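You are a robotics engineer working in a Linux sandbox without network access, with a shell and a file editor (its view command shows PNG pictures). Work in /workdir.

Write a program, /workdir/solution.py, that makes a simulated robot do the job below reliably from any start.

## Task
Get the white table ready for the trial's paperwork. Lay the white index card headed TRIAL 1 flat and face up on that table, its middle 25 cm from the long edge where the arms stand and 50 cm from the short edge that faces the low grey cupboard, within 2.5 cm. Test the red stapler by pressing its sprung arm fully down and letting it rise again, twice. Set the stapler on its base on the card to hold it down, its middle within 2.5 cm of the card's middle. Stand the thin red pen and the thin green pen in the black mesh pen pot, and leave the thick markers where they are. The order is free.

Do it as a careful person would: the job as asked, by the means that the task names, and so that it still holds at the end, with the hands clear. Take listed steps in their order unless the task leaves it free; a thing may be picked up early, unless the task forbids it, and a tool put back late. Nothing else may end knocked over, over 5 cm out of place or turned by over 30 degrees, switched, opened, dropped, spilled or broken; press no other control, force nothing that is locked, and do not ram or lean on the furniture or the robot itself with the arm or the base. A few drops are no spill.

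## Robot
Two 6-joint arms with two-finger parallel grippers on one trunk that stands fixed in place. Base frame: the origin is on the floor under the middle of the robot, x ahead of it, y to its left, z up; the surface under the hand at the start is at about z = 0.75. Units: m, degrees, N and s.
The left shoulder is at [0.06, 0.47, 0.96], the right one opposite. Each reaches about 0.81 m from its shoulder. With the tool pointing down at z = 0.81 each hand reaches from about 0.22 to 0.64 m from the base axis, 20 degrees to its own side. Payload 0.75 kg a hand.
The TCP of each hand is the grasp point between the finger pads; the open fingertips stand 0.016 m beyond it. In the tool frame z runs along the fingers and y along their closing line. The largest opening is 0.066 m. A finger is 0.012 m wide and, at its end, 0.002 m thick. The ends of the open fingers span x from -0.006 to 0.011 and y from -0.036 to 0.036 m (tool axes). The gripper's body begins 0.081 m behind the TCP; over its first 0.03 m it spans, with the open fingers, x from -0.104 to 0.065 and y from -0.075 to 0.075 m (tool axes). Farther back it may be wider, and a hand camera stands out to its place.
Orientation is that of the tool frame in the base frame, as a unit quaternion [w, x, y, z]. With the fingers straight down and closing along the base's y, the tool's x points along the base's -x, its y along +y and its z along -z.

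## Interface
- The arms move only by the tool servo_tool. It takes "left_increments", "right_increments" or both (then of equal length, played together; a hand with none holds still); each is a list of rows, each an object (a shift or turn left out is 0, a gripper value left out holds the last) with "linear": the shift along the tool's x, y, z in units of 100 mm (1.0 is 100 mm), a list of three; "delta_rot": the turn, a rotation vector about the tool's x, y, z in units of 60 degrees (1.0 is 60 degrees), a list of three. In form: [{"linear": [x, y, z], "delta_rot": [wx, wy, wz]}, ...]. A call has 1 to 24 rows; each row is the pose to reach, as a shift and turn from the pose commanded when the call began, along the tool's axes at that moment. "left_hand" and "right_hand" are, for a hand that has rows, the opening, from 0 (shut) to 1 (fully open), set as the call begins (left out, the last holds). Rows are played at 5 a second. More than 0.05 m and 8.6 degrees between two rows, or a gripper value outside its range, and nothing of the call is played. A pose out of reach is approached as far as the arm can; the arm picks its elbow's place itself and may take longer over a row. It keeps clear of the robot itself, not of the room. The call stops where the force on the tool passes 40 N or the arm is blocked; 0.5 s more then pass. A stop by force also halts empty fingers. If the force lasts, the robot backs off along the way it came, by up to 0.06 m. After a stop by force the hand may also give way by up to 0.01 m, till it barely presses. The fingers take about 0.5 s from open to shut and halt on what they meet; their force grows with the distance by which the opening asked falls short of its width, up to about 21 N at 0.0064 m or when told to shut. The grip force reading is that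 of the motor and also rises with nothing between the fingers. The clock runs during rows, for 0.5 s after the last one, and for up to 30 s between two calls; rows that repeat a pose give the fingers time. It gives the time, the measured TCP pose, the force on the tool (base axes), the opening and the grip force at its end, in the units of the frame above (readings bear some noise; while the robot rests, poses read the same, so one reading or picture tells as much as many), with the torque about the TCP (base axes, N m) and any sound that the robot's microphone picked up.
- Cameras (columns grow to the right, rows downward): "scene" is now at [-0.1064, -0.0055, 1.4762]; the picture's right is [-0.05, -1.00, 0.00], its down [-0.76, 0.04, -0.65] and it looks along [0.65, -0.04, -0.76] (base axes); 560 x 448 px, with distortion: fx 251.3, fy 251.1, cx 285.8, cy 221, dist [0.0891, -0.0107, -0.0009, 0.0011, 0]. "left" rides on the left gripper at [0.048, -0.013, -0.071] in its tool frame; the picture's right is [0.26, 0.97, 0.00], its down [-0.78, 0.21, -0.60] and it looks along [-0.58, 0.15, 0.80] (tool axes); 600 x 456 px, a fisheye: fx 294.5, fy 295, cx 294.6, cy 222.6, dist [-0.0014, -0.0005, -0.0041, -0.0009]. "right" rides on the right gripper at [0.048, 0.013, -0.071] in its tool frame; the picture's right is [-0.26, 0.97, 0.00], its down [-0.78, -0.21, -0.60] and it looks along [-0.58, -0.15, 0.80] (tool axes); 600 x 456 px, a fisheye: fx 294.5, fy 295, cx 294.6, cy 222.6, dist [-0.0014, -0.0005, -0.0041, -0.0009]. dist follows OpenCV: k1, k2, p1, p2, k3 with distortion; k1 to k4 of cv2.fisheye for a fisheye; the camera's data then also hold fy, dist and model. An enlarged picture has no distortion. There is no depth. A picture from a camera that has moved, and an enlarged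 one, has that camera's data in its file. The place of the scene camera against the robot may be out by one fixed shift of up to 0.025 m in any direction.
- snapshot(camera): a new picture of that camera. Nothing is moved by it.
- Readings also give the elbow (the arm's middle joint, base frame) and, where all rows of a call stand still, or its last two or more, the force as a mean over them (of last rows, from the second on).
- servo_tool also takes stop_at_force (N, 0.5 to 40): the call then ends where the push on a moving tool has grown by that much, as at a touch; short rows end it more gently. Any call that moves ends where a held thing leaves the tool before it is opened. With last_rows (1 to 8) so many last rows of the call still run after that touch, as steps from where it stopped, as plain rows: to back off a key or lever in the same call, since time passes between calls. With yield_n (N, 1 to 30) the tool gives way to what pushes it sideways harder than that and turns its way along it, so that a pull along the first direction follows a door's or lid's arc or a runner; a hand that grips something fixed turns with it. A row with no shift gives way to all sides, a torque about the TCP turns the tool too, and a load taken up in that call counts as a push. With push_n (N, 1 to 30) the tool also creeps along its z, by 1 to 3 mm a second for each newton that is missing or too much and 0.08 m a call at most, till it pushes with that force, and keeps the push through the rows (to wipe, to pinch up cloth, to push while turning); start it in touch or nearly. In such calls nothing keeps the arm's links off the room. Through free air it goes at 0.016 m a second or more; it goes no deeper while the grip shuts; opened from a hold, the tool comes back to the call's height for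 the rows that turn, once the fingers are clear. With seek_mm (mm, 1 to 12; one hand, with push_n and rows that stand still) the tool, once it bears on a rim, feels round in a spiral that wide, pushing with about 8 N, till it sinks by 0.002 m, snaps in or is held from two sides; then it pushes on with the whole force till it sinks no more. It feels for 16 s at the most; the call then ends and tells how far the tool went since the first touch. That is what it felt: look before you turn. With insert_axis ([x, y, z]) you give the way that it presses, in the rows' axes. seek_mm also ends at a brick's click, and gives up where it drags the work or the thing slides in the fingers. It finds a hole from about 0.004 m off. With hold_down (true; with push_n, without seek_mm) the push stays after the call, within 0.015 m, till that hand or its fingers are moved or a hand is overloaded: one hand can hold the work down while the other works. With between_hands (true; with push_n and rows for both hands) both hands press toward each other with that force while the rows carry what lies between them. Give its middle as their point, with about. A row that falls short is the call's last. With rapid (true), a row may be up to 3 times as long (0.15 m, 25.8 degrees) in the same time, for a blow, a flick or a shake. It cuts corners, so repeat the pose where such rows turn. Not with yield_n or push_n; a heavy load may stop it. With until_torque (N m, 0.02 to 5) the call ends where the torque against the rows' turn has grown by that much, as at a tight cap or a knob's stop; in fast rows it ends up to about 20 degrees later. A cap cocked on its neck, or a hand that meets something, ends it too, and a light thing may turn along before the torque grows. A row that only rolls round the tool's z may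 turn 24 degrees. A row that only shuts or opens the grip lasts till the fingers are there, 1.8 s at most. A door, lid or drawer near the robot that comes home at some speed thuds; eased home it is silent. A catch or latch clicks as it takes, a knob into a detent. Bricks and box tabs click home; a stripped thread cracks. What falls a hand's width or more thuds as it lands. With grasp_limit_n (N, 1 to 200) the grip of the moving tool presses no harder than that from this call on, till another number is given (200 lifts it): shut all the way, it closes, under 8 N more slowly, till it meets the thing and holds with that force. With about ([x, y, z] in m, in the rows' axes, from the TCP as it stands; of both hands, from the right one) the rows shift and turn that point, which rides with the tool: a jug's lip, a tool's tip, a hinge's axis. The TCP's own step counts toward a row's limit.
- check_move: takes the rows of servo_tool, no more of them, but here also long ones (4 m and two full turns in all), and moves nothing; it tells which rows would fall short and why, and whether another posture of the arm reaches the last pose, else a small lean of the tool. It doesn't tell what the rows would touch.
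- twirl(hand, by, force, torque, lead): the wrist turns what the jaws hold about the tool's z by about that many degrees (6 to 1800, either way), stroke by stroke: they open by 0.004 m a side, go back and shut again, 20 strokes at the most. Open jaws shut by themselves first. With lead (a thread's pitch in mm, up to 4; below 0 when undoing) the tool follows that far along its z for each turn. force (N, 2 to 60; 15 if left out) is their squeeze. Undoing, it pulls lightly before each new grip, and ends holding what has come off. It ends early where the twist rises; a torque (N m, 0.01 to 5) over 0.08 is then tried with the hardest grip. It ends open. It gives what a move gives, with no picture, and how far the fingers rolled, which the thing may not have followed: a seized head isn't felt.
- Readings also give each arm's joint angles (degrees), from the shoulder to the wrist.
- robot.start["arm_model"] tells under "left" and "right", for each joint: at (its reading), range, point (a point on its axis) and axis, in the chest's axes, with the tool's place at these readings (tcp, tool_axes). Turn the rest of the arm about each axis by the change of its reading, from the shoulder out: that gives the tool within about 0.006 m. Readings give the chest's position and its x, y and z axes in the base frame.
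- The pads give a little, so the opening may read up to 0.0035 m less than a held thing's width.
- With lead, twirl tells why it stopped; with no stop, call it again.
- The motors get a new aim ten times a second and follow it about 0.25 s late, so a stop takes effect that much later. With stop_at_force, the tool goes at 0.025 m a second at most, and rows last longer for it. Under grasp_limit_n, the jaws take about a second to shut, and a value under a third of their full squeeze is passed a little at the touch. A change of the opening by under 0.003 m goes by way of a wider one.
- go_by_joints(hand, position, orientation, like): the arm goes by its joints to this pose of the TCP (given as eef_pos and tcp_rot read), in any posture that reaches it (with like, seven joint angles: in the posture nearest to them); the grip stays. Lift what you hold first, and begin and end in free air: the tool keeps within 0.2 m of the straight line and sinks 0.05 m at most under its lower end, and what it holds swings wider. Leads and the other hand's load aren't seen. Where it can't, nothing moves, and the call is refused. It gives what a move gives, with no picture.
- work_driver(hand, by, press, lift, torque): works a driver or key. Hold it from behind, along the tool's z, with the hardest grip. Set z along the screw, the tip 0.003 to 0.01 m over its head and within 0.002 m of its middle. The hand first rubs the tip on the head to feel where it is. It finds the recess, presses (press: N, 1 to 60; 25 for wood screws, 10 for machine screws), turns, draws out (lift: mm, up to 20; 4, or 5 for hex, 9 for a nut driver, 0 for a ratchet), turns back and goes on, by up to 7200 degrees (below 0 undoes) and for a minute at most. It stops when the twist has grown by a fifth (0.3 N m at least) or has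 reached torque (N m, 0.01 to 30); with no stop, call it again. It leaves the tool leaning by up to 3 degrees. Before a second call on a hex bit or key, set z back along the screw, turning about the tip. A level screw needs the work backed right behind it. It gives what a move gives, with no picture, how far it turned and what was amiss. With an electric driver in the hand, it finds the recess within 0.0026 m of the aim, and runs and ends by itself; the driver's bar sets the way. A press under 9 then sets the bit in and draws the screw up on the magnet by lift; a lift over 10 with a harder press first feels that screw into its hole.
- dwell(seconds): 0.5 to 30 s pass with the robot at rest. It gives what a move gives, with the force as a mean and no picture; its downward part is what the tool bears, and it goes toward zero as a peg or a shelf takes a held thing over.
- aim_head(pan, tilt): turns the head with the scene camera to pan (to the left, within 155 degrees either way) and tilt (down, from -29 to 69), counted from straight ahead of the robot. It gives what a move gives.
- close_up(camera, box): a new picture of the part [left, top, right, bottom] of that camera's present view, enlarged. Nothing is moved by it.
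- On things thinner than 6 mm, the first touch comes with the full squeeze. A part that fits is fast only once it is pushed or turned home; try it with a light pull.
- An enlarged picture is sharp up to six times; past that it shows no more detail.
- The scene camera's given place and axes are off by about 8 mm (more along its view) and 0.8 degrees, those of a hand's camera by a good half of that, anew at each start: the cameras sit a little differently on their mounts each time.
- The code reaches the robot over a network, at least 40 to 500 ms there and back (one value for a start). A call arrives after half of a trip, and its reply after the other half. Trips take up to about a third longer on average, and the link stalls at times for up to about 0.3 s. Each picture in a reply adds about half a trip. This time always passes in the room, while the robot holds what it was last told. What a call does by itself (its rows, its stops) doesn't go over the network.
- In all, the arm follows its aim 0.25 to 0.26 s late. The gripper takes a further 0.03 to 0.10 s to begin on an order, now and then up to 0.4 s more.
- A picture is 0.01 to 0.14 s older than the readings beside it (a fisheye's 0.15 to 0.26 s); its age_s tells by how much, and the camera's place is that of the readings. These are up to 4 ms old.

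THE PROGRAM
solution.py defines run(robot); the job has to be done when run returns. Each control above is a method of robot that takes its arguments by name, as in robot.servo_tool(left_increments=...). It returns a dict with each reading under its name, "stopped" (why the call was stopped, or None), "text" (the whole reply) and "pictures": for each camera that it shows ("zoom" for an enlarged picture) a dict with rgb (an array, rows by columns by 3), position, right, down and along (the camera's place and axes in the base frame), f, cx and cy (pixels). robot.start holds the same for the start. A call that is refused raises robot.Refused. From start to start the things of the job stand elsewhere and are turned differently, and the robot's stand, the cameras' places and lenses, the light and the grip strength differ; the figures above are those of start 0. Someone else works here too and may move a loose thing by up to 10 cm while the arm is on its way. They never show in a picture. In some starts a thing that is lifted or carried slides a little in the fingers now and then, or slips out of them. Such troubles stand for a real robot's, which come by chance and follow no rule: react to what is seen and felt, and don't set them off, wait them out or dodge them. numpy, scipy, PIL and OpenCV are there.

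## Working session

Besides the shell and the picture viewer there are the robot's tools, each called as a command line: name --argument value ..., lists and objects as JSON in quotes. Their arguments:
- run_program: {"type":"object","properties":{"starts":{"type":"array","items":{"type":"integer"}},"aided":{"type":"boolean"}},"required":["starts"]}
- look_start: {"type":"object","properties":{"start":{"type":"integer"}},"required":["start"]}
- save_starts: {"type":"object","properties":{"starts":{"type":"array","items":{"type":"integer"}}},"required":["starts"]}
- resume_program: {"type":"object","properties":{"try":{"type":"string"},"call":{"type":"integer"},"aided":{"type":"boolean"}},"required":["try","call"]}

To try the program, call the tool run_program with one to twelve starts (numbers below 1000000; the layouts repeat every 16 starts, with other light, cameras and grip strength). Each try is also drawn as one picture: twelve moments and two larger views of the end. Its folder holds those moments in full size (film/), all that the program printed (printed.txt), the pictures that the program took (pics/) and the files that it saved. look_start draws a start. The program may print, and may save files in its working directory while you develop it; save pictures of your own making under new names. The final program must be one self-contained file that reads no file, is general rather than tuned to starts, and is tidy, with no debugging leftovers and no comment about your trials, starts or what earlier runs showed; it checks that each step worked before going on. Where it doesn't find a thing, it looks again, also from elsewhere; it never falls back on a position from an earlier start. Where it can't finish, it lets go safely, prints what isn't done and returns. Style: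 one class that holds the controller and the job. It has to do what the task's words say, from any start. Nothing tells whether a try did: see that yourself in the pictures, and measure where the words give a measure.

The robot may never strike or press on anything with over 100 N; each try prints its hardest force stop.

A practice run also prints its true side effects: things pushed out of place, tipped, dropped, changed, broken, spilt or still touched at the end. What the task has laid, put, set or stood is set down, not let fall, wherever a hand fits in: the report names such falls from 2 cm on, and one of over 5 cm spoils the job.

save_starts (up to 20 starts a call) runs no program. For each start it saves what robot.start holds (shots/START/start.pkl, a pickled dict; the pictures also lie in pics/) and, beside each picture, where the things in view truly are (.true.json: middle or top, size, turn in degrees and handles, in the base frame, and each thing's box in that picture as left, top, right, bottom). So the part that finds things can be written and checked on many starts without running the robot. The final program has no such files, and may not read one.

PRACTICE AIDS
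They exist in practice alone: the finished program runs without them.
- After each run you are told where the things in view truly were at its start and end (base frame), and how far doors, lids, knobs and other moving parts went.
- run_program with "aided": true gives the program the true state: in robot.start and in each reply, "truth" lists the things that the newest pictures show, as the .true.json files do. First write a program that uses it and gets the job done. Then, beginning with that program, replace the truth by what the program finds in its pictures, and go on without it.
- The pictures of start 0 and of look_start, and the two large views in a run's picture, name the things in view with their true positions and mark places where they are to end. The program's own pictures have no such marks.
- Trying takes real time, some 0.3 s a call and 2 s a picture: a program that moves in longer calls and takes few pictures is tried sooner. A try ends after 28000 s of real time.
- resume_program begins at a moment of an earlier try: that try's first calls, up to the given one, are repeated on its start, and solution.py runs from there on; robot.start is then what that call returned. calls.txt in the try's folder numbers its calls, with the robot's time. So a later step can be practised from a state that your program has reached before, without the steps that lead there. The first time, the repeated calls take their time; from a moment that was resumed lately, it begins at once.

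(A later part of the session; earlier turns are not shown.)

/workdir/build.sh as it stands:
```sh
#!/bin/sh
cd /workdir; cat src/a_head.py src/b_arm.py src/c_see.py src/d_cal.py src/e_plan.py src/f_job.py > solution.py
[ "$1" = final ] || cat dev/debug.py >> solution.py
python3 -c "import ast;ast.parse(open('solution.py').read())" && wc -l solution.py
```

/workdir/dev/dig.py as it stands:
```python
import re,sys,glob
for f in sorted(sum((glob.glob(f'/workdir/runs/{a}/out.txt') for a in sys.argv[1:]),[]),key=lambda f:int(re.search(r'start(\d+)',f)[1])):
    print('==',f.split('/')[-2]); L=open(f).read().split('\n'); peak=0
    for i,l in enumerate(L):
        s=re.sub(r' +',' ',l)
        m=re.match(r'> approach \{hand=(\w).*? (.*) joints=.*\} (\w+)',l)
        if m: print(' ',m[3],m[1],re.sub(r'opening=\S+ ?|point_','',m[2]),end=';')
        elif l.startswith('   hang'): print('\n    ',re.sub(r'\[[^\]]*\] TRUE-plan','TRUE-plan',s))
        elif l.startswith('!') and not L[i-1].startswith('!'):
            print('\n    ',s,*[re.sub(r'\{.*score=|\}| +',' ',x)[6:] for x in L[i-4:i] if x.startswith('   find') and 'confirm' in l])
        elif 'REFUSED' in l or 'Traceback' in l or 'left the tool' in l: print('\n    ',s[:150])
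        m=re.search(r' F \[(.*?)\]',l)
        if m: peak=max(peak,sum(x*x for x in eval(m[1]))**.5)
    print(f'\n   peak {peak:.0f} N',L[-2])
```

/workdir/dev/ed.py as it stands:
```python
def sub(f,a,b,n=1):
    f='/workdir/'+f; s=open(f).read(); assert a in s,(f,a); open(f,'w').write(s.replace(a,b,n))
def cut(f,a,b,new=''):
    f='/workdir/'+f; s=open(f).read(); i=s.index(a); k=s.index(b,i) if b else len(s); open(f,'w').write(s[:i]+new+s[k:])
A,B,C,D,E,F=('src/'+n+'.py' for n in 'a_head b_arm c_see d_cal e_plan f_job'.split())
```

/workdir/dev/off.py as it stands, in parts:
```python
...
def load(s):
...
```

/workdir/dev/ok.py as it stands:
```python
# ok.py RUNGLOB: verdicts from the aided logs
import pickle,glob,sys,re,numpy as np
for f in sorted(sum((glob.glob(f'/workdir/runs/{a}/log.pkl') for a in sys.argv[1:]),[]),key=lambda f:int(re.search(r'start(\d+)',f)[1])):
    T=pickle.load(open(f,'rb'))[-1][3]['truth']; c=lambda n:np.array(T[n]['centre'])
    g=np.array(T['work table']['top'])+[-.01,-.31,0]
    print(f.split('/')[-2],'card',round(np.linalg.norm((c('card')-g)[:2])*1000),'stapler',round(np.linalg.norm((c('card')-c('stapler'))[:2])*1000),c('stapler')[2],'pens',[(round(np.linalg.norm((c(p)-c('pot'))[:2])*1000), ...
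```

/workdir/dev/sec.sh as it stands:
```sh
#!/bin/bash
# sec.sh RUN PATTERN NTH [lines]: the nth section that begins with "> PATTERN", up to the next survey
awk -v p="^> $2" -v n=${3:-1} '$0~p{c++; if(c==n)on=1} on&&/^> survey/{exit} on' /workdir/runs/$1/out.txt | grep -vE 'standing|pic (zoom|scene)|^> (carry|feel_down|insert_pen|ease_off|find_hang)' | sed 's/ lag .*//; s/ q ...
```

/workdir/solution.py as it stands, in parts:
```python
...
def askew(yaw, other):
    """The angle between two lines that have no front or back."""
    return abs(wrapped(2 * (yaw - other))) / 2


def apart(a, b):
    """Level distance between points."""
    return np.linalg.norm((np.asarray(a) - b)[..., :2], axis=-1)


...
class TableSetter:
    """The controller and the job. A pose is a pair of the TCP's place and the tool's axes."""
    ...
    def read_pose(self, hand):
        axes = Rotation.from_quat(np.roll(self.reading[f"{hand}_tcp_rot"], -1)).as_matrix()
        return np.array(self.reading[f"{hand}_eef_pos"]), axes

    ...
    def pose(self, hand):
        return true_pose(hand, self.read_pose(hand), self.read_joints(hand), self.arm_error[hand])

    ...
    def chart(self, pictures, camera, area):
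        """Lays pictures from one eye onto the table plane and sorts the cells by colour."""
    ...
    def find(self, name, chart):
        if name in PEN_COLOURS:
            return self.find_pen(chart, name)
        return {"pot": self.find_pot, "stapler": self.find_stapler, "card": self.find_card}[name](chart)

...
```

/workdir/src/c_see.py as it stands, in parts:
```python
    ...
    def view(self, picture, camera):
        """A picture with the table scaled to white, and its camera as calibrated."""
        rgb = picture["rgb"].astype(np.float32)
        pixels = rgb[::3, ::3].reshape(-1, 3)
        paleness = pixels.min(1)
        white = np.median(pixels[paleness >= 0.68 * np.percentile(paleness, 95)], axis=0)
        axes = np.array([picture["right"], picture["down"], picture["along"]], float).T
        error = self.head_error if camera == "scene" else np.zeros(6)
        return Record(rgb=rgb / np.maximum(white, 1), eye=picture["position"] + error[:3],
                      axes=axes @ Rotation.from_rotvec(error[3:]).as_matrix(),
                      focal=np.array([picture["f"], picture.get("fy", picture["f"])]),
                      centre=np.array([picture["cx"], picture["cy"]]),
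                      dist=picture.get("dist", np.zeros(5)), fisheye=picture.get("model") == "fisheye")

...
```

```bash
cd /workdir && grep -E 'find red|~ red|^> (pot_pen|approach)|^! confirm' runs/016_start50/out.txt | cut -c1-170 | head -40; dev/sec.sh 016_start54 test_stapler 1 45
```

```text
        ~ red [0.461, 0.202, 0.755] 26.0 tilt 0 [0.75, 0.76]
   find red survey eye 1.46 {at=[0.464 0.207 0.75 ] yaw=26.325 score=0.938} ERR [3.  4.7] 0
> pot_pen red
> approach {hand=left opening=0.036 lean=42 way=1 point_down=True cost=0.978 joints=[ 56.122  16.932  96.903 -45.837  67.619 101.291]} red
   find red confirm eye 1.46 None 
   find red confirm eye 0.86 {at=[0.489 0.214 0.75 ] yaw=26.353 score=0.848} ERR [28.4 12.3] 0
! confirm the red pen is not seen where it was
   find red survey eye 1.46 {at=[0.464 0.207 0.75 ] yaw=26.317 score=0.937} ERR [3.  4.7] 0
> pot_pen red
> approach {hand=left opening=0.036 lean=15 way=1 point_down=True cost=1.288 joints=[ 44.008  18.144  86.062 -14.914  71.244  74.582]} red
        ~ red [0.423, 0.123, 0.754] 25.0 tilt 54 [0.746, 0.762]
   find red survey eye 1.46 {at=[0.426 0.127 0.75 ] yaw=25.634 score=0.947} ERR [3.3 4.2] 1
> pot_pen red
> approach {hand=left opening=0.036 lean=42 way=1 point_down=True cost=0.874 joints=[ 65.381  25.622  83.105 -43.395  76.857 103.498]} red
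   find red confirm eye 1.46 None 
   find red confirm eye 0.86 {at=[0.453 0.135 0.75 ] yaw=25.926 score=0.838} ERR [30.2 12.5] 1
! confirm the red pen is not seen where it was
   find red survey eye 1.46 {at=[0.426 0.127 0.75 ] yaw=25.589 score=0.946} ERR [3.3 4.2] 1
> pot_pen green
> approach {hand=right opening=0.036 cost=0.985 joints=[ 44.151  -3.515 113.674   0.     69.841 -12.173]} green
   find red survey eye 1.46 {at=[0.426 0.127 0.75 ] yaw=25.616 score=0.947} ERR [3.3 4.2] 1
> pot_pen green
> approach {hand=left opening=0.036 lean=42 way=1 point_down=False cost=1.882 joints=[ 40.429  32.825  70.94   43.373  75.465 -94.555]} green
   find red survey eye 1.46 {at=[0.426 0.127 0.75 ] yaw=25.609 score=0.946} ERR [3.3 4.2] 1
> approach {hand=right opening=0.010 cost=1.761 joints=[44.844 36.729 56.112 -4.884 69.801 15.972]} stapler
   find red survey eye 1.46 {at=[0.426 0.127 0.75 ] yaw=25.603 score=0.947} ERR [3.4 4.3] 1
> approach {hand=left opening=0.040 cost=5.034 joints=[ 50.873   3.165 105.609   0.     71.226   5.873]} card
   find red survey eye 1.46 {at=[0.426 0.127 0.75 ] yaw=25.631 score=0.947} ERR [3.3 4.2] 1
> approach {hand=left opening=0.040 cost=0.218 joints=[62.955 15.798 89.096 -0.688 63.124  3.202]} card
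   find red survey eye 1.46 {at=[0.426 0.127 0.75 ] yaw=25.614 score=0.946} ERR [3.3 4.2] 1
> approach {hand=right opening=0.066 cost=3.687 joints=[ 54.77   37.428  58.822 -28.262  66.895  62.651]} stapler
   find red survey eye 1.46 {at=[0.426 0.127 0.75 ] yaw=25.621 score=0.947} ERR [3.3 4.2] 1
> pot_pen red
> approach {hand=left opening=0.036 lean=15 way=1 point_down=True cost=1.313 joints=[ 54.048  24.846  75.58  -15.132  77.264  82.725]} red
        ~ red [0.423, 0.126, 0.755] 24.0 tilt 67 [0.747, 0.762]
        ~ red [0.423, 0.124, 0.946] 24.0 tilt 67 [0.938, 0.954]
        ~ red [0.299, 0.305, 0.986] 52.0 tilt 68 [0.931, 1.041]
        ~ red [0.427, 0.371, 0.995] 41.0 tilt 89 [0.924, 1.066]
        ~ red [0.431, 0.37, 0.973] 4.0 tilt 90 [0.902, 1.044]
        ~ red [0.432, 0.365, 0.844] -6.0 tilt 89 [0.773, 0.915]
> test_stapler
> approach {hand=right opening=0.010 cost=0.214 joints=[40.369 31.237 63.716 0. 85.047 40.09 ]} stapler
 #156 209s swing r [ 439.6 -148.1 936.5] F [-14.1, -12.8, -2.4] w 0.066 q [40 32 64 0 86 40] 
 #157 211s move r [ 438.9 -142.5 855.6] F [-1.0, -1.1, 5.2] w 0.066
 move err [-1. 0.3 -0.5]
 find stapler confirm eye 1.46 {at=[ 0.459 -0.143 0.75 ] yaw=0.193 score=0.920} ERR [2.7 2.3] 0
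 #159 213s move r [ 418.1 -144.7 834.3] F [15.1, 13.5, -4.1] w 0.0096
 ~ stapler [0.458, -0.139, 0.766] 2.0 tilt 1 [0.75, 0.783]
 move err [-0.6 -1.7 -1.8]
> check_in_place stapler
 ~ stapler [0.473, -0.101, 0.766] 15.0 tilt 0 [0.75, 0.782]
 #161 215s move r [ 414.5 -147.3 808.9] F [3.7, 2.4, 4.8] w 0.0096
 ~ stapler [0.486, -0.071, 0.766] 22.0 tilt 0 [0.75, 0.782]
 move err [-4.2 -4.3 -3.2]
 #162 216s nudge r [ 414.1 -147.7 805.9] F [2.6, 2.5, 5.4] w 0.0096
 #163 217s nudge r [ 414.4 -147.7 803.1] F [3.3, 2.2, 5.0] w 0.0096
 #164 218s nudge r [ 414. -147.8 799.9] F [0.0, -1.0, 5.3] w 0.0096
 #165 219s nudge r [ 414.1 -147.9 797. ] F [-2.9, -3.9, 4.3] w 0.0096
 #166 220s nudge r [ 414.1 -148. 794. ] F [-3.7, -4.9, 3.4] w 0.0096
 #167 221s nudge r [ 414.6 -147.4 793.1] F [-0.3, -0.8, 4.1] w 0.0096
 #168 222s nudge r [ 415.2 -147.3 789.7] F [1.2, -0.2, 5.0] w 0.0096
 #169 223s nudge r [ 415.4 -146.7 786.8] F [3.1, 2.0, 5.6] w 0.0096
 #170 224s nudge r [ 415.3 -147. 783.9] F [3.3, 2.1, 6.1] w 0.0096
 #171 225s nudge r [ 415.3 -147.1 781.2] F [2.4, 2.2, 5.7] w 0.0096
 #172 226s nudge r [ 414.2 -147.7 779. ] F [2.6, 2.3, 4.9] w 0.0096
 #173 227s nudge r [ 414.6 -147.5 775.9] F [1.0, -0.1, 5.2] w 0.0096
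< feel_down False 0.0s
 #174 230s move r [ 421.6 -140.3 855.4] F [-0.5, 0.2, -8.7] w 0.0096
 move err [2.6 2.3 4.5]
 #175 231s move r [ 421.9 -140.6 946.3] F [-0.1, -1.1, -8.5] w 0.0096
 move err [ 0.2 -0.3 2.3]
 #176 233s swing r [ 257.3 -471.6 1126.3] F [8.1, 0.3, 7.3] w 0.0096 q [ 0 -34 105 0 100 0] 
 find stapler test_stapler eye 1.46 {at=[ 0.489 -0.068 0.75 ] yaw=22.342 score=0.933} ERR [3.2 2.6] 0
```

```bash
cd /workdir && cat > dev/t30.py <<'E'
import sys,glob,pickle,numpy as np
sys.path.insert(0,'/workdir')
import solution as S
from types import SimpleNamespace as R
for f in sorted(sum((glob.glob(f'/workdir/runs/{a}/log.pkl') for a in sys.argv[1:]),[])):
    try: log=pickle.load(open(f,'rb'))
    except Exception as e: print(f,e); continue
    job=S.TableSetter(R(start=log[0][2])); reading=log[0][2]
    for name,k,r,st in log[1:]:
        if 'left_eef_pos' in r: reading=r
        if name=='snapshot' and k['camera']!='scene':
            h=k['camera']; job.reading=reading; job.arm_error=st['arm']; job.things=st['things']; job.put_in=st['put_in']
            p=r['pictures'][h]; (rp,ra),(tp,ta)=job.read_pose(h),job.pose(h); T=ta@ra.T
            q=dict(p); q['position']=tp+T@(np.array(p['position'])-rp)
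            for a in ('right','down','along'): q[a]=T@p[a]
            n=min(('red','green','stapler','card'),key=lambda n:S.apart(st['truth'][n]['centre'],tp))
            c=np.array(st['truth'][n]['centre']); area=(c[0]-.2,c[0]+.2,c[1]-.2,c[1]+.2); out=[]
            for pic in (p,q):
                t=job.find(n,job.chart([pic],h,area)); out.append(None if t is None else (((t.at-c)[:2]*1000).round().tolist(),round(float(S.askew(t.yaw,st['truth'][n]['yaw']+90*(n=='card'))))))
            print(f.split('/')[-2],h[0],n,*out,((tp-rp)*1000).round())
E
python3 dev/t30.py '013_*' '014_*' '015_*' '016_*'
```

```text
013_start16 r stapler ([-1.0, -0.0], 0) ([2.0, 1.0], 0) [0. 1. 0.]
013_start17 r stapler None ([1.0, -2.0], 2) [-4. 14.  6.]
013_start19 r stapler ([5.0, -1.0], 1) ([3.0, -1.0], 0) [-1. -1. -0.]
013_start20 r stapler ([-1.0, -12.0], 3) ([3.0, -3.0], 0) [-6.  7.  2.]
013_start20 l card ([1.0, -15.0], 1) ([-0.0, -3.0], 1) [ 7.  9. -1.]
013_start20 l stapler ([-0.0, -16.0], 2) ([2.0, -2.0], 0) [ 7. 10. -1.]
013_start21 l card None None [4. 2. 2.]
013_start21 r card None ([0.0, 2.0], 0) [-5.  6. -2.]
013_start21 l card ([-15.0, -22.0], 2) ([-4.0, -3.0], 0) [1. 2. 2.]
013_start21 r stapler None ([-1.0, -1.0], 1) [-1.  3. -2.]
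013_start21 l red None None [-1.  0.  2.]
013_start21 r stapler None None [ 0.  2. -2.]
013_start21 l card ([-8.0, -13.0], 4) ([-3.0, -6.0], 0) [2. 2. 2.]
013_start21 r stapler ([-6.0, -15.0], 3) ([1.0, 3.0], 1) [-3.  5. -2.]
013_start21 l card ([-14.0, -21.0], 2) ([-6.0, -5.0], 0) [4. 2. 2.]
013_start21 r card None None [-5.  6. -2.]
013_start21 l card None None [1. 2. 2.]
013_start21 r stapler None ([-2.0, -1.0], 1) [-1.  3. -2.]
013_start21 l red None None [-1.  0.  2.]
013_start21 r stapler None None [ 0.  2. -2.]
013_start21 l card ([-8.0, -13.0], 4) ([-2.0, -6.0], 0) [2. 2. 2.]
013_start21 r stapler ([-6.0, -15.0], 2) ([2.0, 2.0], 1) [-3.  5. -2.]
013_start21 r stapler ([4.0, -15.0], 3) ([12.0, -2.0], 0) [-5. 10.  4.]
013_start22 r stapler ([7.0, 12.0], 4) ([2.0, 2.0], 0) [ 2. -7. -2.]
014_start18 l red ([27.0, 11.0], 0) ([14.0, 8.0], 0) [-4.  2. -3.]
014_start18 r stapler ([4.0, 5.0], 1) ([1.0, -1.0], 1) [ 0. -3.  0.]
014_start18 r stapler ([1.0, 7.0], 3) ([0.0, -3.0], 0) [ 3. -6.  0.]
014_start23 r stapler ([-14.0, -1.0], 1) ([-9.0, -7.0], 2) [ 4. -3.  2.]
014_start25 l red ([3.0, 1.0], 0) ([0.0, 5.0], 1) [ 1.  3. -0.]
014_start25 r stapler ([-4.0, -4.0], 0) ([-1.0, -2.0], 1) [-1.  2.  1.]
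014_start25 r stapler ([-9.0, -7.0], 0) ([-5.0, -2.0], 1) [-2.  4.  2.]
014_start26 l card ([-3.0, -2.0], 0) ([1.0, 2.0], 0) [ 3. -0. -1.]
014_start28 l red ([7.0, -11.0], 0) ([4.0, -4.0], 0) [ 1.  6. -1.]
014_start28 r stapler ([14.0, 4.0], 3) ([5.0, 2.0], 0) [-3. -3. -3.]
014_start30 r green ([13.0, -9.0], 5) ([0.0, -1.0], 1) [-4.  3.  0.]
014_start30 l green ([0.0, 5.0], 3) ([3.0, 2.0], 1) [ 1. -1.  0.]
014_start30 r stapler ([25.0, 10.0], 4) ([5.0, 2.0], 0) [-3. -9. -7.]
014_start31 r stapler ([-13.0, 1.0], 2) ([-13.0, 2.0], 0) [-2.  1.  0.]
015_start28 l red ([6.0, -11.0], 0) ([3.0, -5.0], 0) [ 1.  6. -1.]
015_start28 r stapler ([13.0, 3.0], 3) ([3.0, 1.0], 1) [-3. -3. -3.]
015_start32 r stapler ([3.0, -1.0], 1) ([4.0, 4.0], 1) [1. 3. 0.]
015_start33 r stapler ([-17.0, -14.0], 1) ([-5.0, -4.0], 0) [-2. 10.  4.]
015_start34 l red ([14.0, 7.0], 0) ([3.0, 4.0], 0) [-3.  2. -3.]
015_start34 r stapler ([1.0, 6.0], 4) ([0.0, 0.0], 1) [ 2. -3. -0.]
015_start34 r stapler ([-2.0, 10.0], 4) ([-2.0, 1.0], 0) [ 4. -5.  0.]
015_start35 r stapler ([9.0, -3.0], 1) ([7.0, -1.0], 0) [-0.  0. -1.]
015_start36 r stapler ([-8.0, -13.0], 4) ([-7.0, -3.0], 0) [-5.  7.  2.]
015_start37 l red ([-9.0, -1.0], 2) ([-2.0, -3.0], 0) [ 6. -3.  1.]
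015_start37 r stapler ([-8.0, -15.0], 5) ([-4.0, -8.0], 1) [-5.  8.  4.]
015_start38 r stapler ([19.0, 11.0], 4) ([7.0, 1.0], 0) [ 2. -7. -2.]
015_start39 r stapler ([-14.0, 10.0], 2) ([-1.0, 3.0], 1) [ 2. -4.  2.]
015_start41 l red ([4.0, -6.0], 0) ([1.0, 0.0], 0) [ 2.  5. -1.]
015_start41 r stapler ([4.0, 1.0], 0) ([6.0, 1.0], 1) [-1.  1.  1.]
015_start41 r stapler ([4.0, -9.0], 0) ([9.0, -4.0], 1) [-2.  4.  2.]
016_start43 r stapler ([-5.0, 0.0], 2) ([-4.0, 2.0], 0) [2. 0. 0.]
016_start44 l red ([3.0, -5.0], 0) ([1.0, 2.0], 0) [0. 6. 0.]
016_start44 r stapler ([5.0, -0.0], 2) ([-5.0, 0.0], 0) [-4. -2. -3.]
016_start46 r green ([13.0, -1.0], 5) ([0.0, 8.0], 1) [-4.  3. -1.]
016_start46 l green ([1.0, -0.0], 3) ([2.0, -2.0], 0) [ 0. -1. -0.]
016_start46 r stapler ([22.0, 17.0], 6) ([-8.0, 8.0], 1) [-3. -9. -8.]
016_start47 r stapler ([11.0, -4.0], 2) ([7.0, -2.0], 0) [-3.  2.  0.]
016_start48 r stapler ([-0.0, -2.0], 0) ([-0.0, 0.0], 0) [1. 2. 0.]
016_start49 r stapler ([-7.0, -4.0], 1) ([1.0, -4.0], 1) [-1.  4. -0.]
016_start49 r stapler ([-12.0, -18.0], 1) ([-2.0, -5.0], 1) [-3. 13.  6.]
016_start50 l red ([29.0, 13.0], 0) ([17.0, 9.0], 0) [-4.  2. -3.]
016_start50 l red ([30.0, 12.0], 1) ([18.0, 9.0], 1) [-4.  1. -3.]
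016_start50 r stapler ([1.0, 12.0], 3) ([-0.0, 5.0], 1) [ 1. -4.  0.]
016_start50 r stapler ([1.0, 13.0], 4) ([2.0, 3.0], 0) [ 3. -6.  0.]
016_start51 r stapler ([1.0, -2.0], 1) ([-1.0, -1.0], 0) [-0. -0. -1.]
016_start52 r stapler ([-4.0, -18.0], 3) ([0.0, -8.0], 0) [-5.  7.  2.]
016_start53 r stapler ([-5.0, -15.0], 4) ([3.0, -3.0], 0) [-5.  9.  4.]
016_start54 r stapler ([13.0, -0.0], 1) ([6.0, -0.0], 1) [-1. -1.  2.]
016_start54 r stapler ([11.0, 2.0], 2) ([5.0, -0.0], 0) [-1. -2.  1.]
016_start54 r stapler ([13.0, 6.0], 3) ([6.0, -2.0], 0) [ 1. -6. -1.]
```

```bash
cd /workdir && python3 - <<'E'
exec(open('dev/ed.py').read())
sub(C,"""        axes = np.array([picture["right"], picture["down"], picture["along"]], float).T
        error = self.head_error if camera == "scene" else np.zeros(6)
        return Record(rgb=rgb / np.maximum(white, 1), eye=picture["position"] + error[:3],
                      axes=axes @ Rotation.from_rotvec(error[3:]).as_matrix(),
""","""        eye, axes = picture["position"], np.array([picture["right"], picture["down"], picture["along"]], float).T
        if camera == "scene":
            eye, axes = eye + self.head_error[:3], axes @ Rotation.from_rotvec(self.head_error[3:]).as_matrix()
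        else:
            read, true = self.read_pose(camera), self.pose(camera)
            twist = true[1] @ read[1].T
            eye, axes = true[0] + twist @ (eye - read[0]), twist @ axes
        return Record(rgb=rgb / np.maximum(white, 1), eye=eye, axes=axes,
""")
E
./build.sh; python3 dev/t30.py '016_start50' '016_start46'
```

```text
1503 solution.py
016_start46 r green ([0.0, 8.0], 1) ([-11.0, 16.0], 7) [-4.  3. -1.]
016_start46 l green ([2.0, -2.0], 0) ([2.0, -3.0], 2) [ 0. -1. -0.]
016_start46 r stapler ([-8.0, 8.0], 1) None [-3. -9. -8.]
016_start50 l red ([17.0, 9.0], 0) ([5.0, 6.0], 1) [-4.  2. -3.]
016_start50 l red ([18.0, 9.0], 1) ([5.0, 5.0], 1) [-4.  1. -3.]
016_start50 r stapler ([-0.0, 5.0], 1) ([-4.0, -1.0], 4) [ 1. -4.  0.]
016_start50 r stapler ([2.0, 3.0], 0) ([2.0, -6.0], 3) [ 3. -6.  0.]
```

run_program --starts '[55,56,57,58,59,60,61,62,63,64,65,66]' --aided true

```text
start 55: the program ran to its end; ended at 435 s after 315 calls; force stops 0; side effects: none; picture: runs/017_start55/film.png
truly, at the start (base frame, m): trial card middle [0.26, 0.218, 0.751], turned 90.0 degrees; work table top [0.48, 0.31, 0.75], turned 0.0 degrees; stapler arm middle [0.433, -0.112, 0.791], turned to -0.0 degrees (shut 0.0, open 9.0); stapler middle [0.432, -0.112, 0.766], turned 0.0 degrees; pen middle [0.4, 0.25, 0.755], turned -46.0 degrees; pen pot middle [0.401, 0.385, 0.799], turned 17.0 degrees; pen middle [0.281, -0.258, 0.755], turned 32.0 degrees
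truly, at the end (base frame, m): trial card middle [0.468, -0.001, 0.751], turned 91.0 degrees; work table top [0.48, 0.31, 0.75], turned 0.0 degrees; stapler arm middle [0.467, 0.001, 0.793], turned to -0.0 degrees (shut 0.0, open 9.0); stapler middle [0.466, 0.001, 0.768], turned 0.0 degrees; pen middle [0.391, 0.383, 0.825], turned 177.0 degrees; pen pot middle [0.401, 0.385, 0.799], turned 17.0 degrees; pen middle [0.406, 0.408, 0.822], turned 98.0 degrees; block middle [0.408, 0.657, 0.803], turned 1.0 degrees
truly, parts that move: stapler arm turns from 0 (shut) to 9 (open) degrees: -0 at the start, -0 to 9 on the way, -0 at the end; kitchen scale tare button slides from 0 (shut) to 2 (open) mm: -0 at the start, -0 to -0 on the way, -0 at the end

start 56: the program ran to its end; ended at 370 s after 234 calls; force stops 0; side effects: none; picture: runs/017_start56/film.png
truly, at the start (base frame, m): trial card middle [0.372, 0.067, 0.751], turned 90.0 degrees; work table top [0.38, 0.31, 0.75], turned 0.0 degrees; stapler arm middle [0.52, -0.216, 0.791], turned to -0.0 degrees (shut 0.0, open 9.0); stapler middle [0.519, -0.216, 0.766], turned 0.0 degrees; pen middle [0.549, 0.09, 0.755], turned -84.0 degrees; pen pot middle [0.466, 0.242, 0.799], turned -3.0 degrees; pen middle [0.37, -0.148, 0.755], turned -104.0 degrees; kitchen scale tare button middle [0.444, -0.425, 0.769], slid to -0.0 (shut 0.0, open 0.002); kitchen scale middle [0.53, -0.37, 0.759], turned -90.0 degrees
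truly, at the end (base frame, m): trial card middle [0.372, 0.002, 0.751], turned 90.0 degrees; work table top [0.38, 0.31, 0.75], turned 0.0 degrees; stapler arm middle [0.374, 0.003, 0.793], turned to -0.0 degrees (shut 0.0, open 9.0); stapler middle [0.372, 0.003, 0.768], turned -1.0 degrees; pen middle [0.468, 0.237, 0.813], turned 129.0 degrees; pen pot middle [0.466, 0.242, 0.799], turned -3.0 degrees; pen middle [0.487, 0.232, 0.821], turned 128.0 degrees; block middle [0.382, 0.563, 0.803], turned 1.0 degrees; kitchen scale tare button middle [0.444, -0.425, 0.769], slid to -0.0 (shut 0.0, open 0.002); block middle [0.38, 0.719, 0.804], turned 3.0 degrees
truly, parts that move: stapler arm turns from 0 (shut) to 9 (open) degrees: -0 at the start, -0 to 9 on the way, -0 at the end; kitchen scale tare button slides from 0 (shut) to 2 (open) mm: -0 at the start, -0 to -0 on the way, -0 at the end

start 57: the program ran to its end; ended at 430 s after 296 calls; force stops 0; side effects: none; picture: runs/017_start57/film.png
truly, at the start (base frame, m): trial card middle [0.383, 0.019, 0.751], turned 90.0 degrees; work table top [0.48, 0.36, 0.75], turned 0.0 degrees; stapler arm middle [0.544, -0.079, 0.791], turned to -0.0 degrees (shut 0.0, open 9.0); stapler middle [0.543, -0.079, 0.766], turned 0.0 degrees; pen middle [0.433, 0.192, 0.755], turned 21.0 degrees; pen pot middle [0.614, 0.314, 0.799], turned 65.0 degrees; pen middle [0.27, -0.131, 0.755], turned -74.0 degrees
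truly, at the end (base frame, m): trial card middle [0.468, 0.044, 0.751], turned 89.0 degrees; work table top [0.48, 0.36, 0.75], turned 0.0 degrees; stapler arm middle [0.466, 0.043, 0.793], turned to -0.0 degrees (shut 0.0, open 9.0); stapler middle [0.465, 0.042, 0.768], turned 19.0 degrees; pen middle [0.602, 0.319, 0.812], turned 23.0 degrees; pen pot middle [0.611, 0.314, 0.799], turned 67.0 degrees; pen middle [0.608, 0.305, 0.812], turned 18.0 degrees
truly, parts that move: stapler arm turns from 0 (shut) to 9 (open) degrees: -0 at the start, -0 to 9 on the way, -0 at the end; kitchen scale tare button slides from 0 (shut) to 2 (open) mm: -0 at the start, -0 to -0 on the way, -0 at the end
Looking again: the fingers missed the red pen

start 58: the program ran to its end; ended at 416 s after 305 calls; force stops 0; side effects: none; picture: runs/017_start58/film.png
truly, at the start (base frame, m): trial card middle [0.215, 0.154, 0.751], turned 90.0 degrees; work table top [0.43, 0.26, 0.75], turned 0.0 degrees; stapler arm middle [0.421, -0.179, 0.791], turned to -0.0 degrees (shut 0.0, open 9.0); stapler middle [0.42, -0.179, 0.766], turned 0.0 degrees; pen middle [0.351, 0.143, 0.755], turned 149.0 degrees; pen pot middle [0.548, 0.244, 0.799], turned 77.0 degrees; pen middle [0.292, -0.289, 0.755], turned 128.0 degrees; block middle [0.559, 0.435, 0.802], turned 0.0 degrees
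truly, at the end (base frame, m): trial card middle [0.419, -0.047, 0.751], turned 91.0 degrees; work table top [0.43, 0.26, 0.75], turned 0.0 degrees; stapler arm middle [0.416, -0.047, 0.793], turned to -0.0 degrees (shut 0.0, open 9.0); stapler middle [0.415, -0.047, 0.768], turned 1.0 degrees; pen middle [0.557, 0.241, 0.812], turned -147.0 degrees; pen pot middle [0.548, 0.244, 0.799], turned 77.0 degrees; pen middle [0.529, 0.257, 0.822], turned -53.0 degrees; block middle [0.398, 0.607, 0.803], turned 1.0 degrees; kitchen scale tare button middle [0.494, -0.475, 0.769], slid to -0.0 (shut 0.0, open 0.002)
truly, parts that move: stapler arm turns from 0 (shut) to 9 (open) degrees: -0 at the start, -0 to 9 on the way, -0 at the end; kitchen scale tare button slides from 0 (shut) to 2 (open) mm: -0 at the start, -0 to -0 on the way, -0 at the end

start 59: the program ran to its end; ended at 514 s after 328 calls; force stops 0; side effects: none; picture: runs/017_start59/film.png
truly, at the start (base frame, m): trial card middle [0.212, 0.135, 0.751], turned 90.0 degrees; work table top [0.43, 0.31, 0.75], turned 0.0 degrees; stapler arm middle [0.589, -0.173, 0.791], turned to -0.0 degrees (shut 0.0, open 9.0); stapler middle [0.588, -0.173, 0.766], turned 0.0 degrees; pen middle [0.508, 0.167, 0.755], turned 162.0 degrees; pen pot middle [0.579, 0.288, 0.799], turned -70.0 degrees; pen middle [0.275, -0.316, 0.755], turned 170.0 degrees
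truly, at the end (base frame, m): trial card middle [0.415, -0.004, 0.751], turned 92.0 degrees; work table top [0.43, 0.31, 0.75], turned 0.0 degrees; stapler arm middle [0.415, 0.0, 0.793], turned to -0.0 degrees (shut 0.0, open 9.0); stapler middle [0.413, 0.0, 0.768], turned 3.0 degrees; pen middle [0.559, 0.301, 0.822], turned 125.0 degrees; pen pot middle [0.579, 0.288, 0.799], turned -70.0 degrees; pen middle [0.601, 0.278, 0.823], turned 149.0 degrees; block middle [0.432, 0.596, 0.803], turned 1.0 degrees; kitchen scale tare button middle [0.494, -0.425, 0.769], slid to -0.0 (shut 0.0, open 0.002)
truly, parts that move: stapler arm turns from 0 (shut) to 9 (open) degrees: -0 at the start, -0 to 9 on the way, -0 at the end; kitchen scale tare button slides from 0 (shut) to 2 (open) mm: -0 at the start, -0 to -0 on the way, -0 at the end
Looking again: stopped in row 9 (left hand): the held thing left the tool; the commanded pose is now the measured one

start 60: the program ran to its end; ended at 364 s after 270 calls; force stops 0; side effects: none; picture: runs/017_start60/film.png
truly, at the start (base frame, m): trial card middle [0.248, 0.136, 0.751], turned 90.0 degrees; work table top [0.48, 0.31, 0.75], turned 0.0 degrees; stapler arm middle [0.492, -0.197, 0.791], turned to -0.0 degrees (shut 0.0, open 9.0); stapler middle [0.491, -0.197, 0.766], turned 0.0 degrees; pen middle [0.591, 0.176, 0.755], turned -151.0 degrees; pen pot middle [0.523, 0.454, 0.799], turned -20.0 degrees; pen middle [0.355, -0.197, 0.755], turned 81.0 degrees
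truly, at the end (base frame, m): trial card middle [0.467, -0.004, 0.751], turned 88.0 degrees; work table top [0.48, 0.31, 0.75], turned 0.0 degrees; stapler arm middle [0.469, -0.002, 0.793], turned to -0.0 degrees (shut 0.0, open 9.0); stapler middle [0.467, -0.002, 0.768], turned -2.0 degrees; pen middle [0.54, 0.439, 0.823], turned -33.0 degrees; pen pot middle [0.523, 0.454, 0.799], turned -20.0 degrees; pen middle [0.517, 0.43, 0.823], turned -94.0 degrees
truly, parts that move: stapler arm turns from 0 (shut) to 9 (open) degrees: -0 at the start, -0 to 9 on the way, -0 at the end; kitchen scale tare button slides from 0 (shut) to 2 (open) mm: -0 at the start, -0 to -0 on the way, -0 at the end

start 61: the program ran to its end; ended at 382 s after 267 calls; force stops 0; side effects: none; picture: runs/017_start61/film.png
truly, at the start (base frame, m): trial card middle [0.35, 0.075, 0.751], turned 90.0 degrees; work table top [0.43, 0.26, 0.75], turned 0.0 degrees; stapler arm middle [0.492, -0.156, 0.791], turned to -0.0 degrees (shut 0.0, open 9.0); stapler middle [0.491, -0.156, 0.766], turned 0.0 degrees; pen middle [0.53, -0.047, 0.755], turned -99.0 degrees; pen pot middle [0.601, 0.156, 0.799], turned 56.0 degrees; pen middle [0.33, -0.238, 0.755], turned 41.0 degrees; kitchen scale tare button middle [0.494, -0.475, 0.769], slid to -0.0 (shut 0.0, open 0.002); kitchen scale middle [0.58, -0.42, 0.759], turned -90.0 degrees
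truly, at the end (base frame, m): trial card middle [0.418, -0.048, 0.751], turned 90.0 degrees; work table top [0.43, 0.26, 0.75], turned 0.0 degrees; stapler arm middle [0.414, -0.047, 0.793], turned to -0.0 degrees (shut 0.0, open 9.0); stapler middle [0.413, -0.047, 0.768], turned 0.0 degrees; pen middle [0.598, 0.151, 0.813], turned 91.0 degrees; pen pot middle [0.601, 0.156, 0.799], turned 56.0 degrees; pen middle [0.611, 0.135, 0.822], turned 79.0 degrees; block middle [0.432, 0.578, 0.803], turned 1.0 degrees; kitchen scale tare button middle [0.494, -0.475, 0.769], slid to -0.0 (shut 0.0, open 0.002)
truly, parts that move: stapler arm turns from 0 (shut) to 9 (open) degrees: -0 at the start, -0 to 9 on the way, -0 at the end; kitchen scale tare button slides from 0 (shut) to 2 (open) mm: -0 at the start, -0 to -0 on the way, -0 at the end

start 62: the program ran to its end; ended at 359 s after 270 calls; force stops 0; side effects: none; picture: runs/017_start62/film.png
truly, at the start (base frame, m): trial card middle [0.437, 0.144, 0.751], turned 90.0 degrees; work table top [0.48, 0.31, 0.75], turned 0.0 degrees; stapler arm middle [0.471, -0.15, 0.791], turned to -0.0 degrees (shut 0.0, open 9.0); stapler middle [0.47, -0.15, 0.766], turned 0.0 degrees; pen middle [0.611, 0.202, 0.755], turned -47.0 degrees; pen pot middle [0.567, 0.379, 0.799], turned 124.0 degrees; pen middle [0.292, -0.085, 0.755], turned 132.0 degrees
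truly, at the end (base frame, m): trial card middle [0.471, 0.001, 0.751], turned 91.0 degrees; work table top [0.48, 0.31, 0.75], turned 0.0 degrees; stapler arm middle [0.47, 0.0, 0.793], turned to -0.0 degrees (shut 0.0, open 9.0); stapler middle [0.468, 0.0, 0.768], turned 2.0 degrees; pen middle [0.572, 0.374, 0.812], turned 160.0 degrees; pen pot middle [0.567, 0.379, 0.799], turned 124.0 degrees; pen middle [0.568, 0.383, 0.825], turned -102.0 degrees
truly, parts that move: stapler arm turns from 0 (shut) to 9 (open) degrees: -0 at the start, -0 to 9 on the way, -0 at the end; kitchen scale tare button slides from 0 (shut) to 2 (open) mm: -0 at the start, -0 to -0 on the way, -0 at the end

start 63: the program ran to its end; ended at 542 s after 323 calls; force stops 0; side effects: none; picture: runs/017_start63/film.png
truly, at the start (base frame, m): trial card middle [0.275, 0.191, 0.751], turned 90.0 degrees; work table top [0.48, 0.36, 0.75], turned 0.0 degrees; stapler arm middle [0.513, -0.17, 0.791], turned to -0.0 degrees (shut 0.0, open 9.0); stapler middle [0.512, -0.17, 0.766], turned 0.0 degrees; pen middle [0.43, 0.229, 0.755], turned -19.0 degrees; pen pot middle [0.59, 0.357, 0.799], turned 153.0 degrees; pen middle [0.345, -0.094, 0.755], turned -155.0 degrees; block middle [0.643, 0.503, 0.802], turned 0.0 degrees
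truly, at the end (base frame, m): trial card middle [0.467, 0.049, 0.751], turned 91.0 degrees; work table top [0.48, 0.36, 0.75], turned 0.0 degrees; stapler arm middle [0.462, 0.051, 0.793], turned to -0.0 degrees (shut 0.0, open 9.0); stapler middle [0.461, 0.05, 0.768], turned 20.0 degrees; pen middle [0.609, 0.351, 0.821], turned -11.0 degrees; pen pot middle [0.59, 0.357, 0.799], turned 153.0 degrees; pen middle [0.589, 0.348, 0.813], turned 139.0 degrees
truly, parts that move: stapler arm turns from 0 (shut) to 9 (open) degrees: -0 at the start, -0 to 9 on the way, -0 at the end; kitchen scale tare button slides from 0 (shut) to 2 (open) mm: -0 at the start, -0 to -0 on the way, -0 at the end
Looking again: stopped in row 9 (left hand): the held thing left the tool; the commanded pose is now the measured one

start 64: the program ran to its end; ended at 455 s after 284 calls; force stops 0; side effects: none; picture: runs/017_start64/film.png
truly, at the start (base frame, m): trial card middle [0.268, 0.23, 0.751], turned 90.0 degrees; work table top [0.43, 0.31, 0.75], turned 0.0 degrees; stapler arm middle [0.517, -0.121, 0.791], turned to -0.0 degrees (shut 0.0, open 9.0); stapler middle [0.516, -0.121, 0.766], turned 0.0 degrees; pen middle [0.523, 0.147, 0.755], turned -104.0 degrees; pen pot middle [0.412, 0.42, 0.799], turned 66.0 degrees; pen middle [0.286, -0.001, 0.755], turned -71.0 degrees; block middle [0.593, 0.535, 0.802], turned 0.0 degrees
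truly, at the end (base frame, m): trial card middle [0.426, 0.002, 0.751], turned 87.0 degrees; work table top [0.43, 0.31, 0.75], turned 0.0 degrees; stapler arm middle [0.42, 0.006, 0.793], turned to -0.0 degrees (shut 0.0, open 9.0); stapler middle [0.419, 0.006, 0.768], turned -2.0 degrees; pen middle [0.411, 0.426, 0.813], turned -121.0 degrees; pen pot middle [0.411, 0.42, 0.799], turned 66.0 degrees; pen middle [0.41, 0.412, 0.813], turned 19.0 degrees; kitchen scale tare button middle [0.494, -0.425, 0.769], slid to -0.0 (shut 0.0, open 0.002)
truly, parts that move: stapler arm turns from 0 (shut) to 9 (open) degrees: -0 at the start, -0 to 9 on the way, -0 at the end; kitchen scale tare button slides from 0 (shut) to 2 (open) mm: -0 at the start, -0 to -0 on the way, -0 at the end

start 65: the program ran to its end; ended at 450 s after 268 calls; force stops 0; side effects: none; picture: runs/017_start65/film.png
truly, at the start (base frame, m): trial card middle [0.271, 0.349, 0.751], turned 90.0 degrees; work table top [0.48, 0.36, 0.75], turned 0.0 degrees; stapler arm middle [0.573, -0.077, 0.791], turned to -0.0 degrees (shut 0.0, open 9.0); stapler middle [0.572, -0.077, 0.766], turned 0.0 degrees; pen middle [0.61, 0.138, 0.755], turned 127.0 degrees; pen pot middle [0.612, 0.358, 0.799], turned 31.0 degrees; pen middle [0.32, 0.014, 0.755], turned 60.0 degrees
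truly, at the end (base frame, m): trial card middle [0.47, 0.048, 0.751], turned 90.0 degrees; work table top [0.48, 0.36, 0.75], turned 0.0 degrees; stapler arm middle [0.469, 0.049, 0.793], turned to -0.0 degrees (shut 0.0, open 9.0); stapler middle [0.467, 0.048, 0.768], turned 20.0 degrees; pen middle [0.605, 0.361, 0.813], turned 117.0 degrees; pen pot middle [0.612, 0.357, 0.799], turned 31.0 degrees; pen middle [0.611, 0.38, 0.821], turned 140.0 degrees
truly, parts that move: stapler arm turns from 0 (shut) to 9 (open) degrees: -0 at the start, -0 to 9 on the way, -0 at the end; kitchen scale tare button slides from 0 (shut) to 2 (open) mm: -0 at the start, -0 to -0 on the way, -0 at the end

start 66: the program ran to its end; ended at 472 s after 290 calls; force stops 0; side effects: none; picture: runs/017_start66/film.png
truly, at the start (base frame, m): trial card middle [0.3, 0.178, 0.751], turned 90.0 degrees; work table top [0.38, 0.31, 0.75], turned 0.0 degrees; stapler arm middle [0.53, -0.043, 0.791], turned to -0.0 degrees (shut 0.0, open 9.0); stapler middle [0.529, -0.043, 0.766], turned 0.0 degrees; pen middle [0.461, 0.202, 0.755], turned 26.0 degrees; pen pot middle [0.42, 0.368, 0.799], turned 148.0 degrees; pen middle [0.302, -0.235, 0.755], turned 56.0 degrees; block middle [0.543, 0.517, 0.802], turned 0.0 degrees; kitchen scale middle [0.53, -0.37, 0.759], turned -90.0 degrees; block middle [0.725, 0.477, 1.218], turned 5.0 degrees
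truly, at the end (base frame, m): trial card middle [0.37, 0.006, 0.751], turned 90.0 degrees; work table top [0.38, 0.31, 0.75], turned 0.0 degrees; stapler arm middle [0.366, 0.004, 0.793], turned to -0.0 degrees (shut 0.0, open 9.0); stapler middle [0.365, 0.004, 0.768], turned -1.0 degrees; pen middle [0.411, 0.377, 0.813], turned -111.0 degrees; pen pot middle [0.42, 0.368, 0.799], turned 148.0 degrees; pen middle [0.431, 0.388, 0.822], turned 92.0 degrees; kitchen scale tare button middle [0.444, -0.425, 0.769], slid to -0.0 (shut 0.0, open 0.002); block middle [0.382, 0.69, 0.803], turned 1.0 degrees
truly, parts that move: stapler arm turns from 0 (shut) to 9 (open) degrees: -0 at the start, -0 to 9 on the way, -0 at the end; kitchen scale tare button slides from 0 (shut) to 2 (open) mm: -0 at the start, -0 to -0 on the way, -0 at the end
```

```bash
cd /workdir; python3 dev/ok.py '017_*'; python3 dev/audit.py '017_*'; python3 dev/gr.py '017_*' | grep '\['; python3 dev/dig.py '017_*' | grep -E 'peak' | awk '{printf $2" "}'; for r in 016_start45 016_start53 017_start59 017_start63 015_start34; do echo; echo == $r; grep -B3 -A1 -E '^   #.*left the tool' runs/$r/out.txt | grep -v 'move err' | cut -c1-110 | head -6; done
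```

```text
017_start55 card 3 stapler 4 0.768 pens [(10, 0.825), (23, 0.822)]
017_start56 card 3 stapler 1 0.769 pens [(4, 0.813), (23, 0.821)]
017_start57 card 7 stapler 3 0.768 pens [(10, 0.812), (9, 0.812)]
017_start58 card 3 stapler 4 0.768 pens [(9, 0.812), (23, 0.822)]
017_start59 card 6 stapler 4 0.768 pens [(24, 0.822), (24, 0.823)]
017_start60 card 4 stapler 1 0.768 pens [(22, 0.823), (25, 0.823)]
017_start61 card 3 stapler 5 0.768 pens [(6, 0.813), (23, 0.822)]
017_start62 card 2 stapler 4 0.768 pens [(6, 0.812), (4, 0.825)]
017_start63 card 3 stapler 6 0.768 pens [(20, 0.821), (9, 0.813)]
017_start64 card 5 stapler 8 0.768 pens [(6, 0.813), (8, 0.813)]
017_start65 card 3 stapler 3 0.769 pens [(8, 0.813), (22, 0.821)]
017_start66 card 5 stapler 5 0.768 pens [(12, 0.813), (23, 0.822)]
55  |red |green |green |test P9.0 P9.0 |slide |slide |weigh
56  |red |green |test P9.0 P8.9 |slide |weigh
57  |red r>70@move791 !the |red |green |green |test P9.0 P9.0 |slide |weigh
58  |red |green |green |test P8.7 P9.0 |slide |slide |weigh
59  |red !one |red |green |green |test P9.0 P9.0 |slide |slide |weigh P1.6
60  |red |green |test P9.0 P9.0 |slide |slide |weigh
61  |red |green |green |test P9.0 P9.0 |slide |weigh
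62  |red |green |green |test P9.0 P8.7 |slide |weigh
63  |red !one |red |green |green |test P9.0 P9.0 |slide |slide |weigh
64  |red |green |test P9.0 P9.0 |slide |slide |weigh P9.0
65  |red |green |test P9.0 P9.0 |slide |slide |weigh
66  |red |green |green |test P9.0 P8.8 |slide |weigh
017_start59 {left 0.036 lean=30 way=1 point_down=False cost=3.528 } red 0.0079 ['move:0.0']
017_start63 {left 0.036 lean=15 way=1 point_down=True cost=1.443 } red 0.0109 ['move:0.0']
017_start63 {left 0.036 lean=42 way=1 point_down=True cost=1.211 } green 0.0109 ['swing:0.009']
017_start64 {left 0.036 lean=15 way=1 point_down=True cost=2.787 } green 0.0101 ['move:0.0086']
017_start64 {right 0.066 cost=2.155 } stapler 0.0308 ['move:0.0335', ': thud', 'nudge:0.0331']
017_start65 {left 0.036 lean=30 way=1 point_down=False cost=2.067 } red 0.008 ['nudge:0.0076']
017_start65 {left 0.036 lean=15 way=-1 point_down=False cost=2.382 } green 0.0076 ['swing:0.008', 'move:0.0076']
33 30 32 27 28 28 34 31 29 26 28 31 
== 016_start45
   #97 pic zoom
   #98 176s grip l tips [534.7  -6.6 758.1] F [10.0, -8.1, 0.0] w 0.0084 q  
        ~ red [0.54, -0.048, 0.758] -88.0 tilt 51 [0.747, 0.769]
   #99 179s move l tips [510.4  15.7 896.5] F [-20.2, 16.9, -0.3] w 0.0 q  stopped in row 10 (left hand): the 
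        ~ red [0.537, -0.027, 0.756] -80.0 tilt 54 [0.748, 0.764]

== 016_start53
   #134 pic zoom
   #135 199s grip l tips [238.7 -79.8 752.7] F [5.7, -8.0, -0.5] w 0.0078 q  
        ~ green [0.222, -0.115, 0.756] 67.0 tilt 5 [0.749, 0.762]
   #136 202s move l tips [240.6 -77.5 908.7] F [1.6, -2.5, 6.2] w 0.0 q  stopped in row 12 (left hand): the he
        ~ green [0.229, -0.095, 0.755] 72.0 tilt 0 [0.75, 0.76]

== 017_start59
   #95 pic zoom
   #96 136s grip l tips [466.2 184.4 752.7] F [0.0, -0.9, 0.5] w 0.0079 q  
        ~ red [0.509, 0.17, 0.755] 162.0 tilt 0 [0.75, 0.76]
   #97 139s move l tips [468.5 182.  858.5] F [1.8, -2.3, 5.2] w 0.0 q  stopped in row 9 (left hand): the held
        ~ red [0.507, 0.171, 0.755] 163.0 tilt 0 [0.75, 0.76]

== 017_start63
> check_in_place red
   #96 pic zoom
   #97 151s grip l tips [393.2 244.4 752.5] F [-5.3, 2.9, 0.1] w 0.0109 q  
   #98 153s move l tips [400.8 239.8 848.3] F [2.4, -1.2, 7.2] w 0.0 q  stopped in row 9 (left hand): the held
        ~ red [0.429, 0.229, 0.755] -21.0 tilt 18 [0.749, 0.762]

== 015_start34
> find_hanging_pen red .. [0.416 0.373 0.897] True
   #105 pic zoom
   hang [0.4 7.1 0.2] fit 1.36 [ 0.002 -0.    -0.05   0.   ] TRUE-plan [2.1 2.3 5.3] TRUE-seen [ 2.7 -1.4  5.2
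   #106 129s move l tips [415.4 367.5 998.5] F [-6.8, -2.7, -6.1] w 0.0 q  stopped in row 4 (left hand): the h
        ~ card [0.299, 0.176, 0.751] 91.0 tilt 0 [0.75, 0.752]
```

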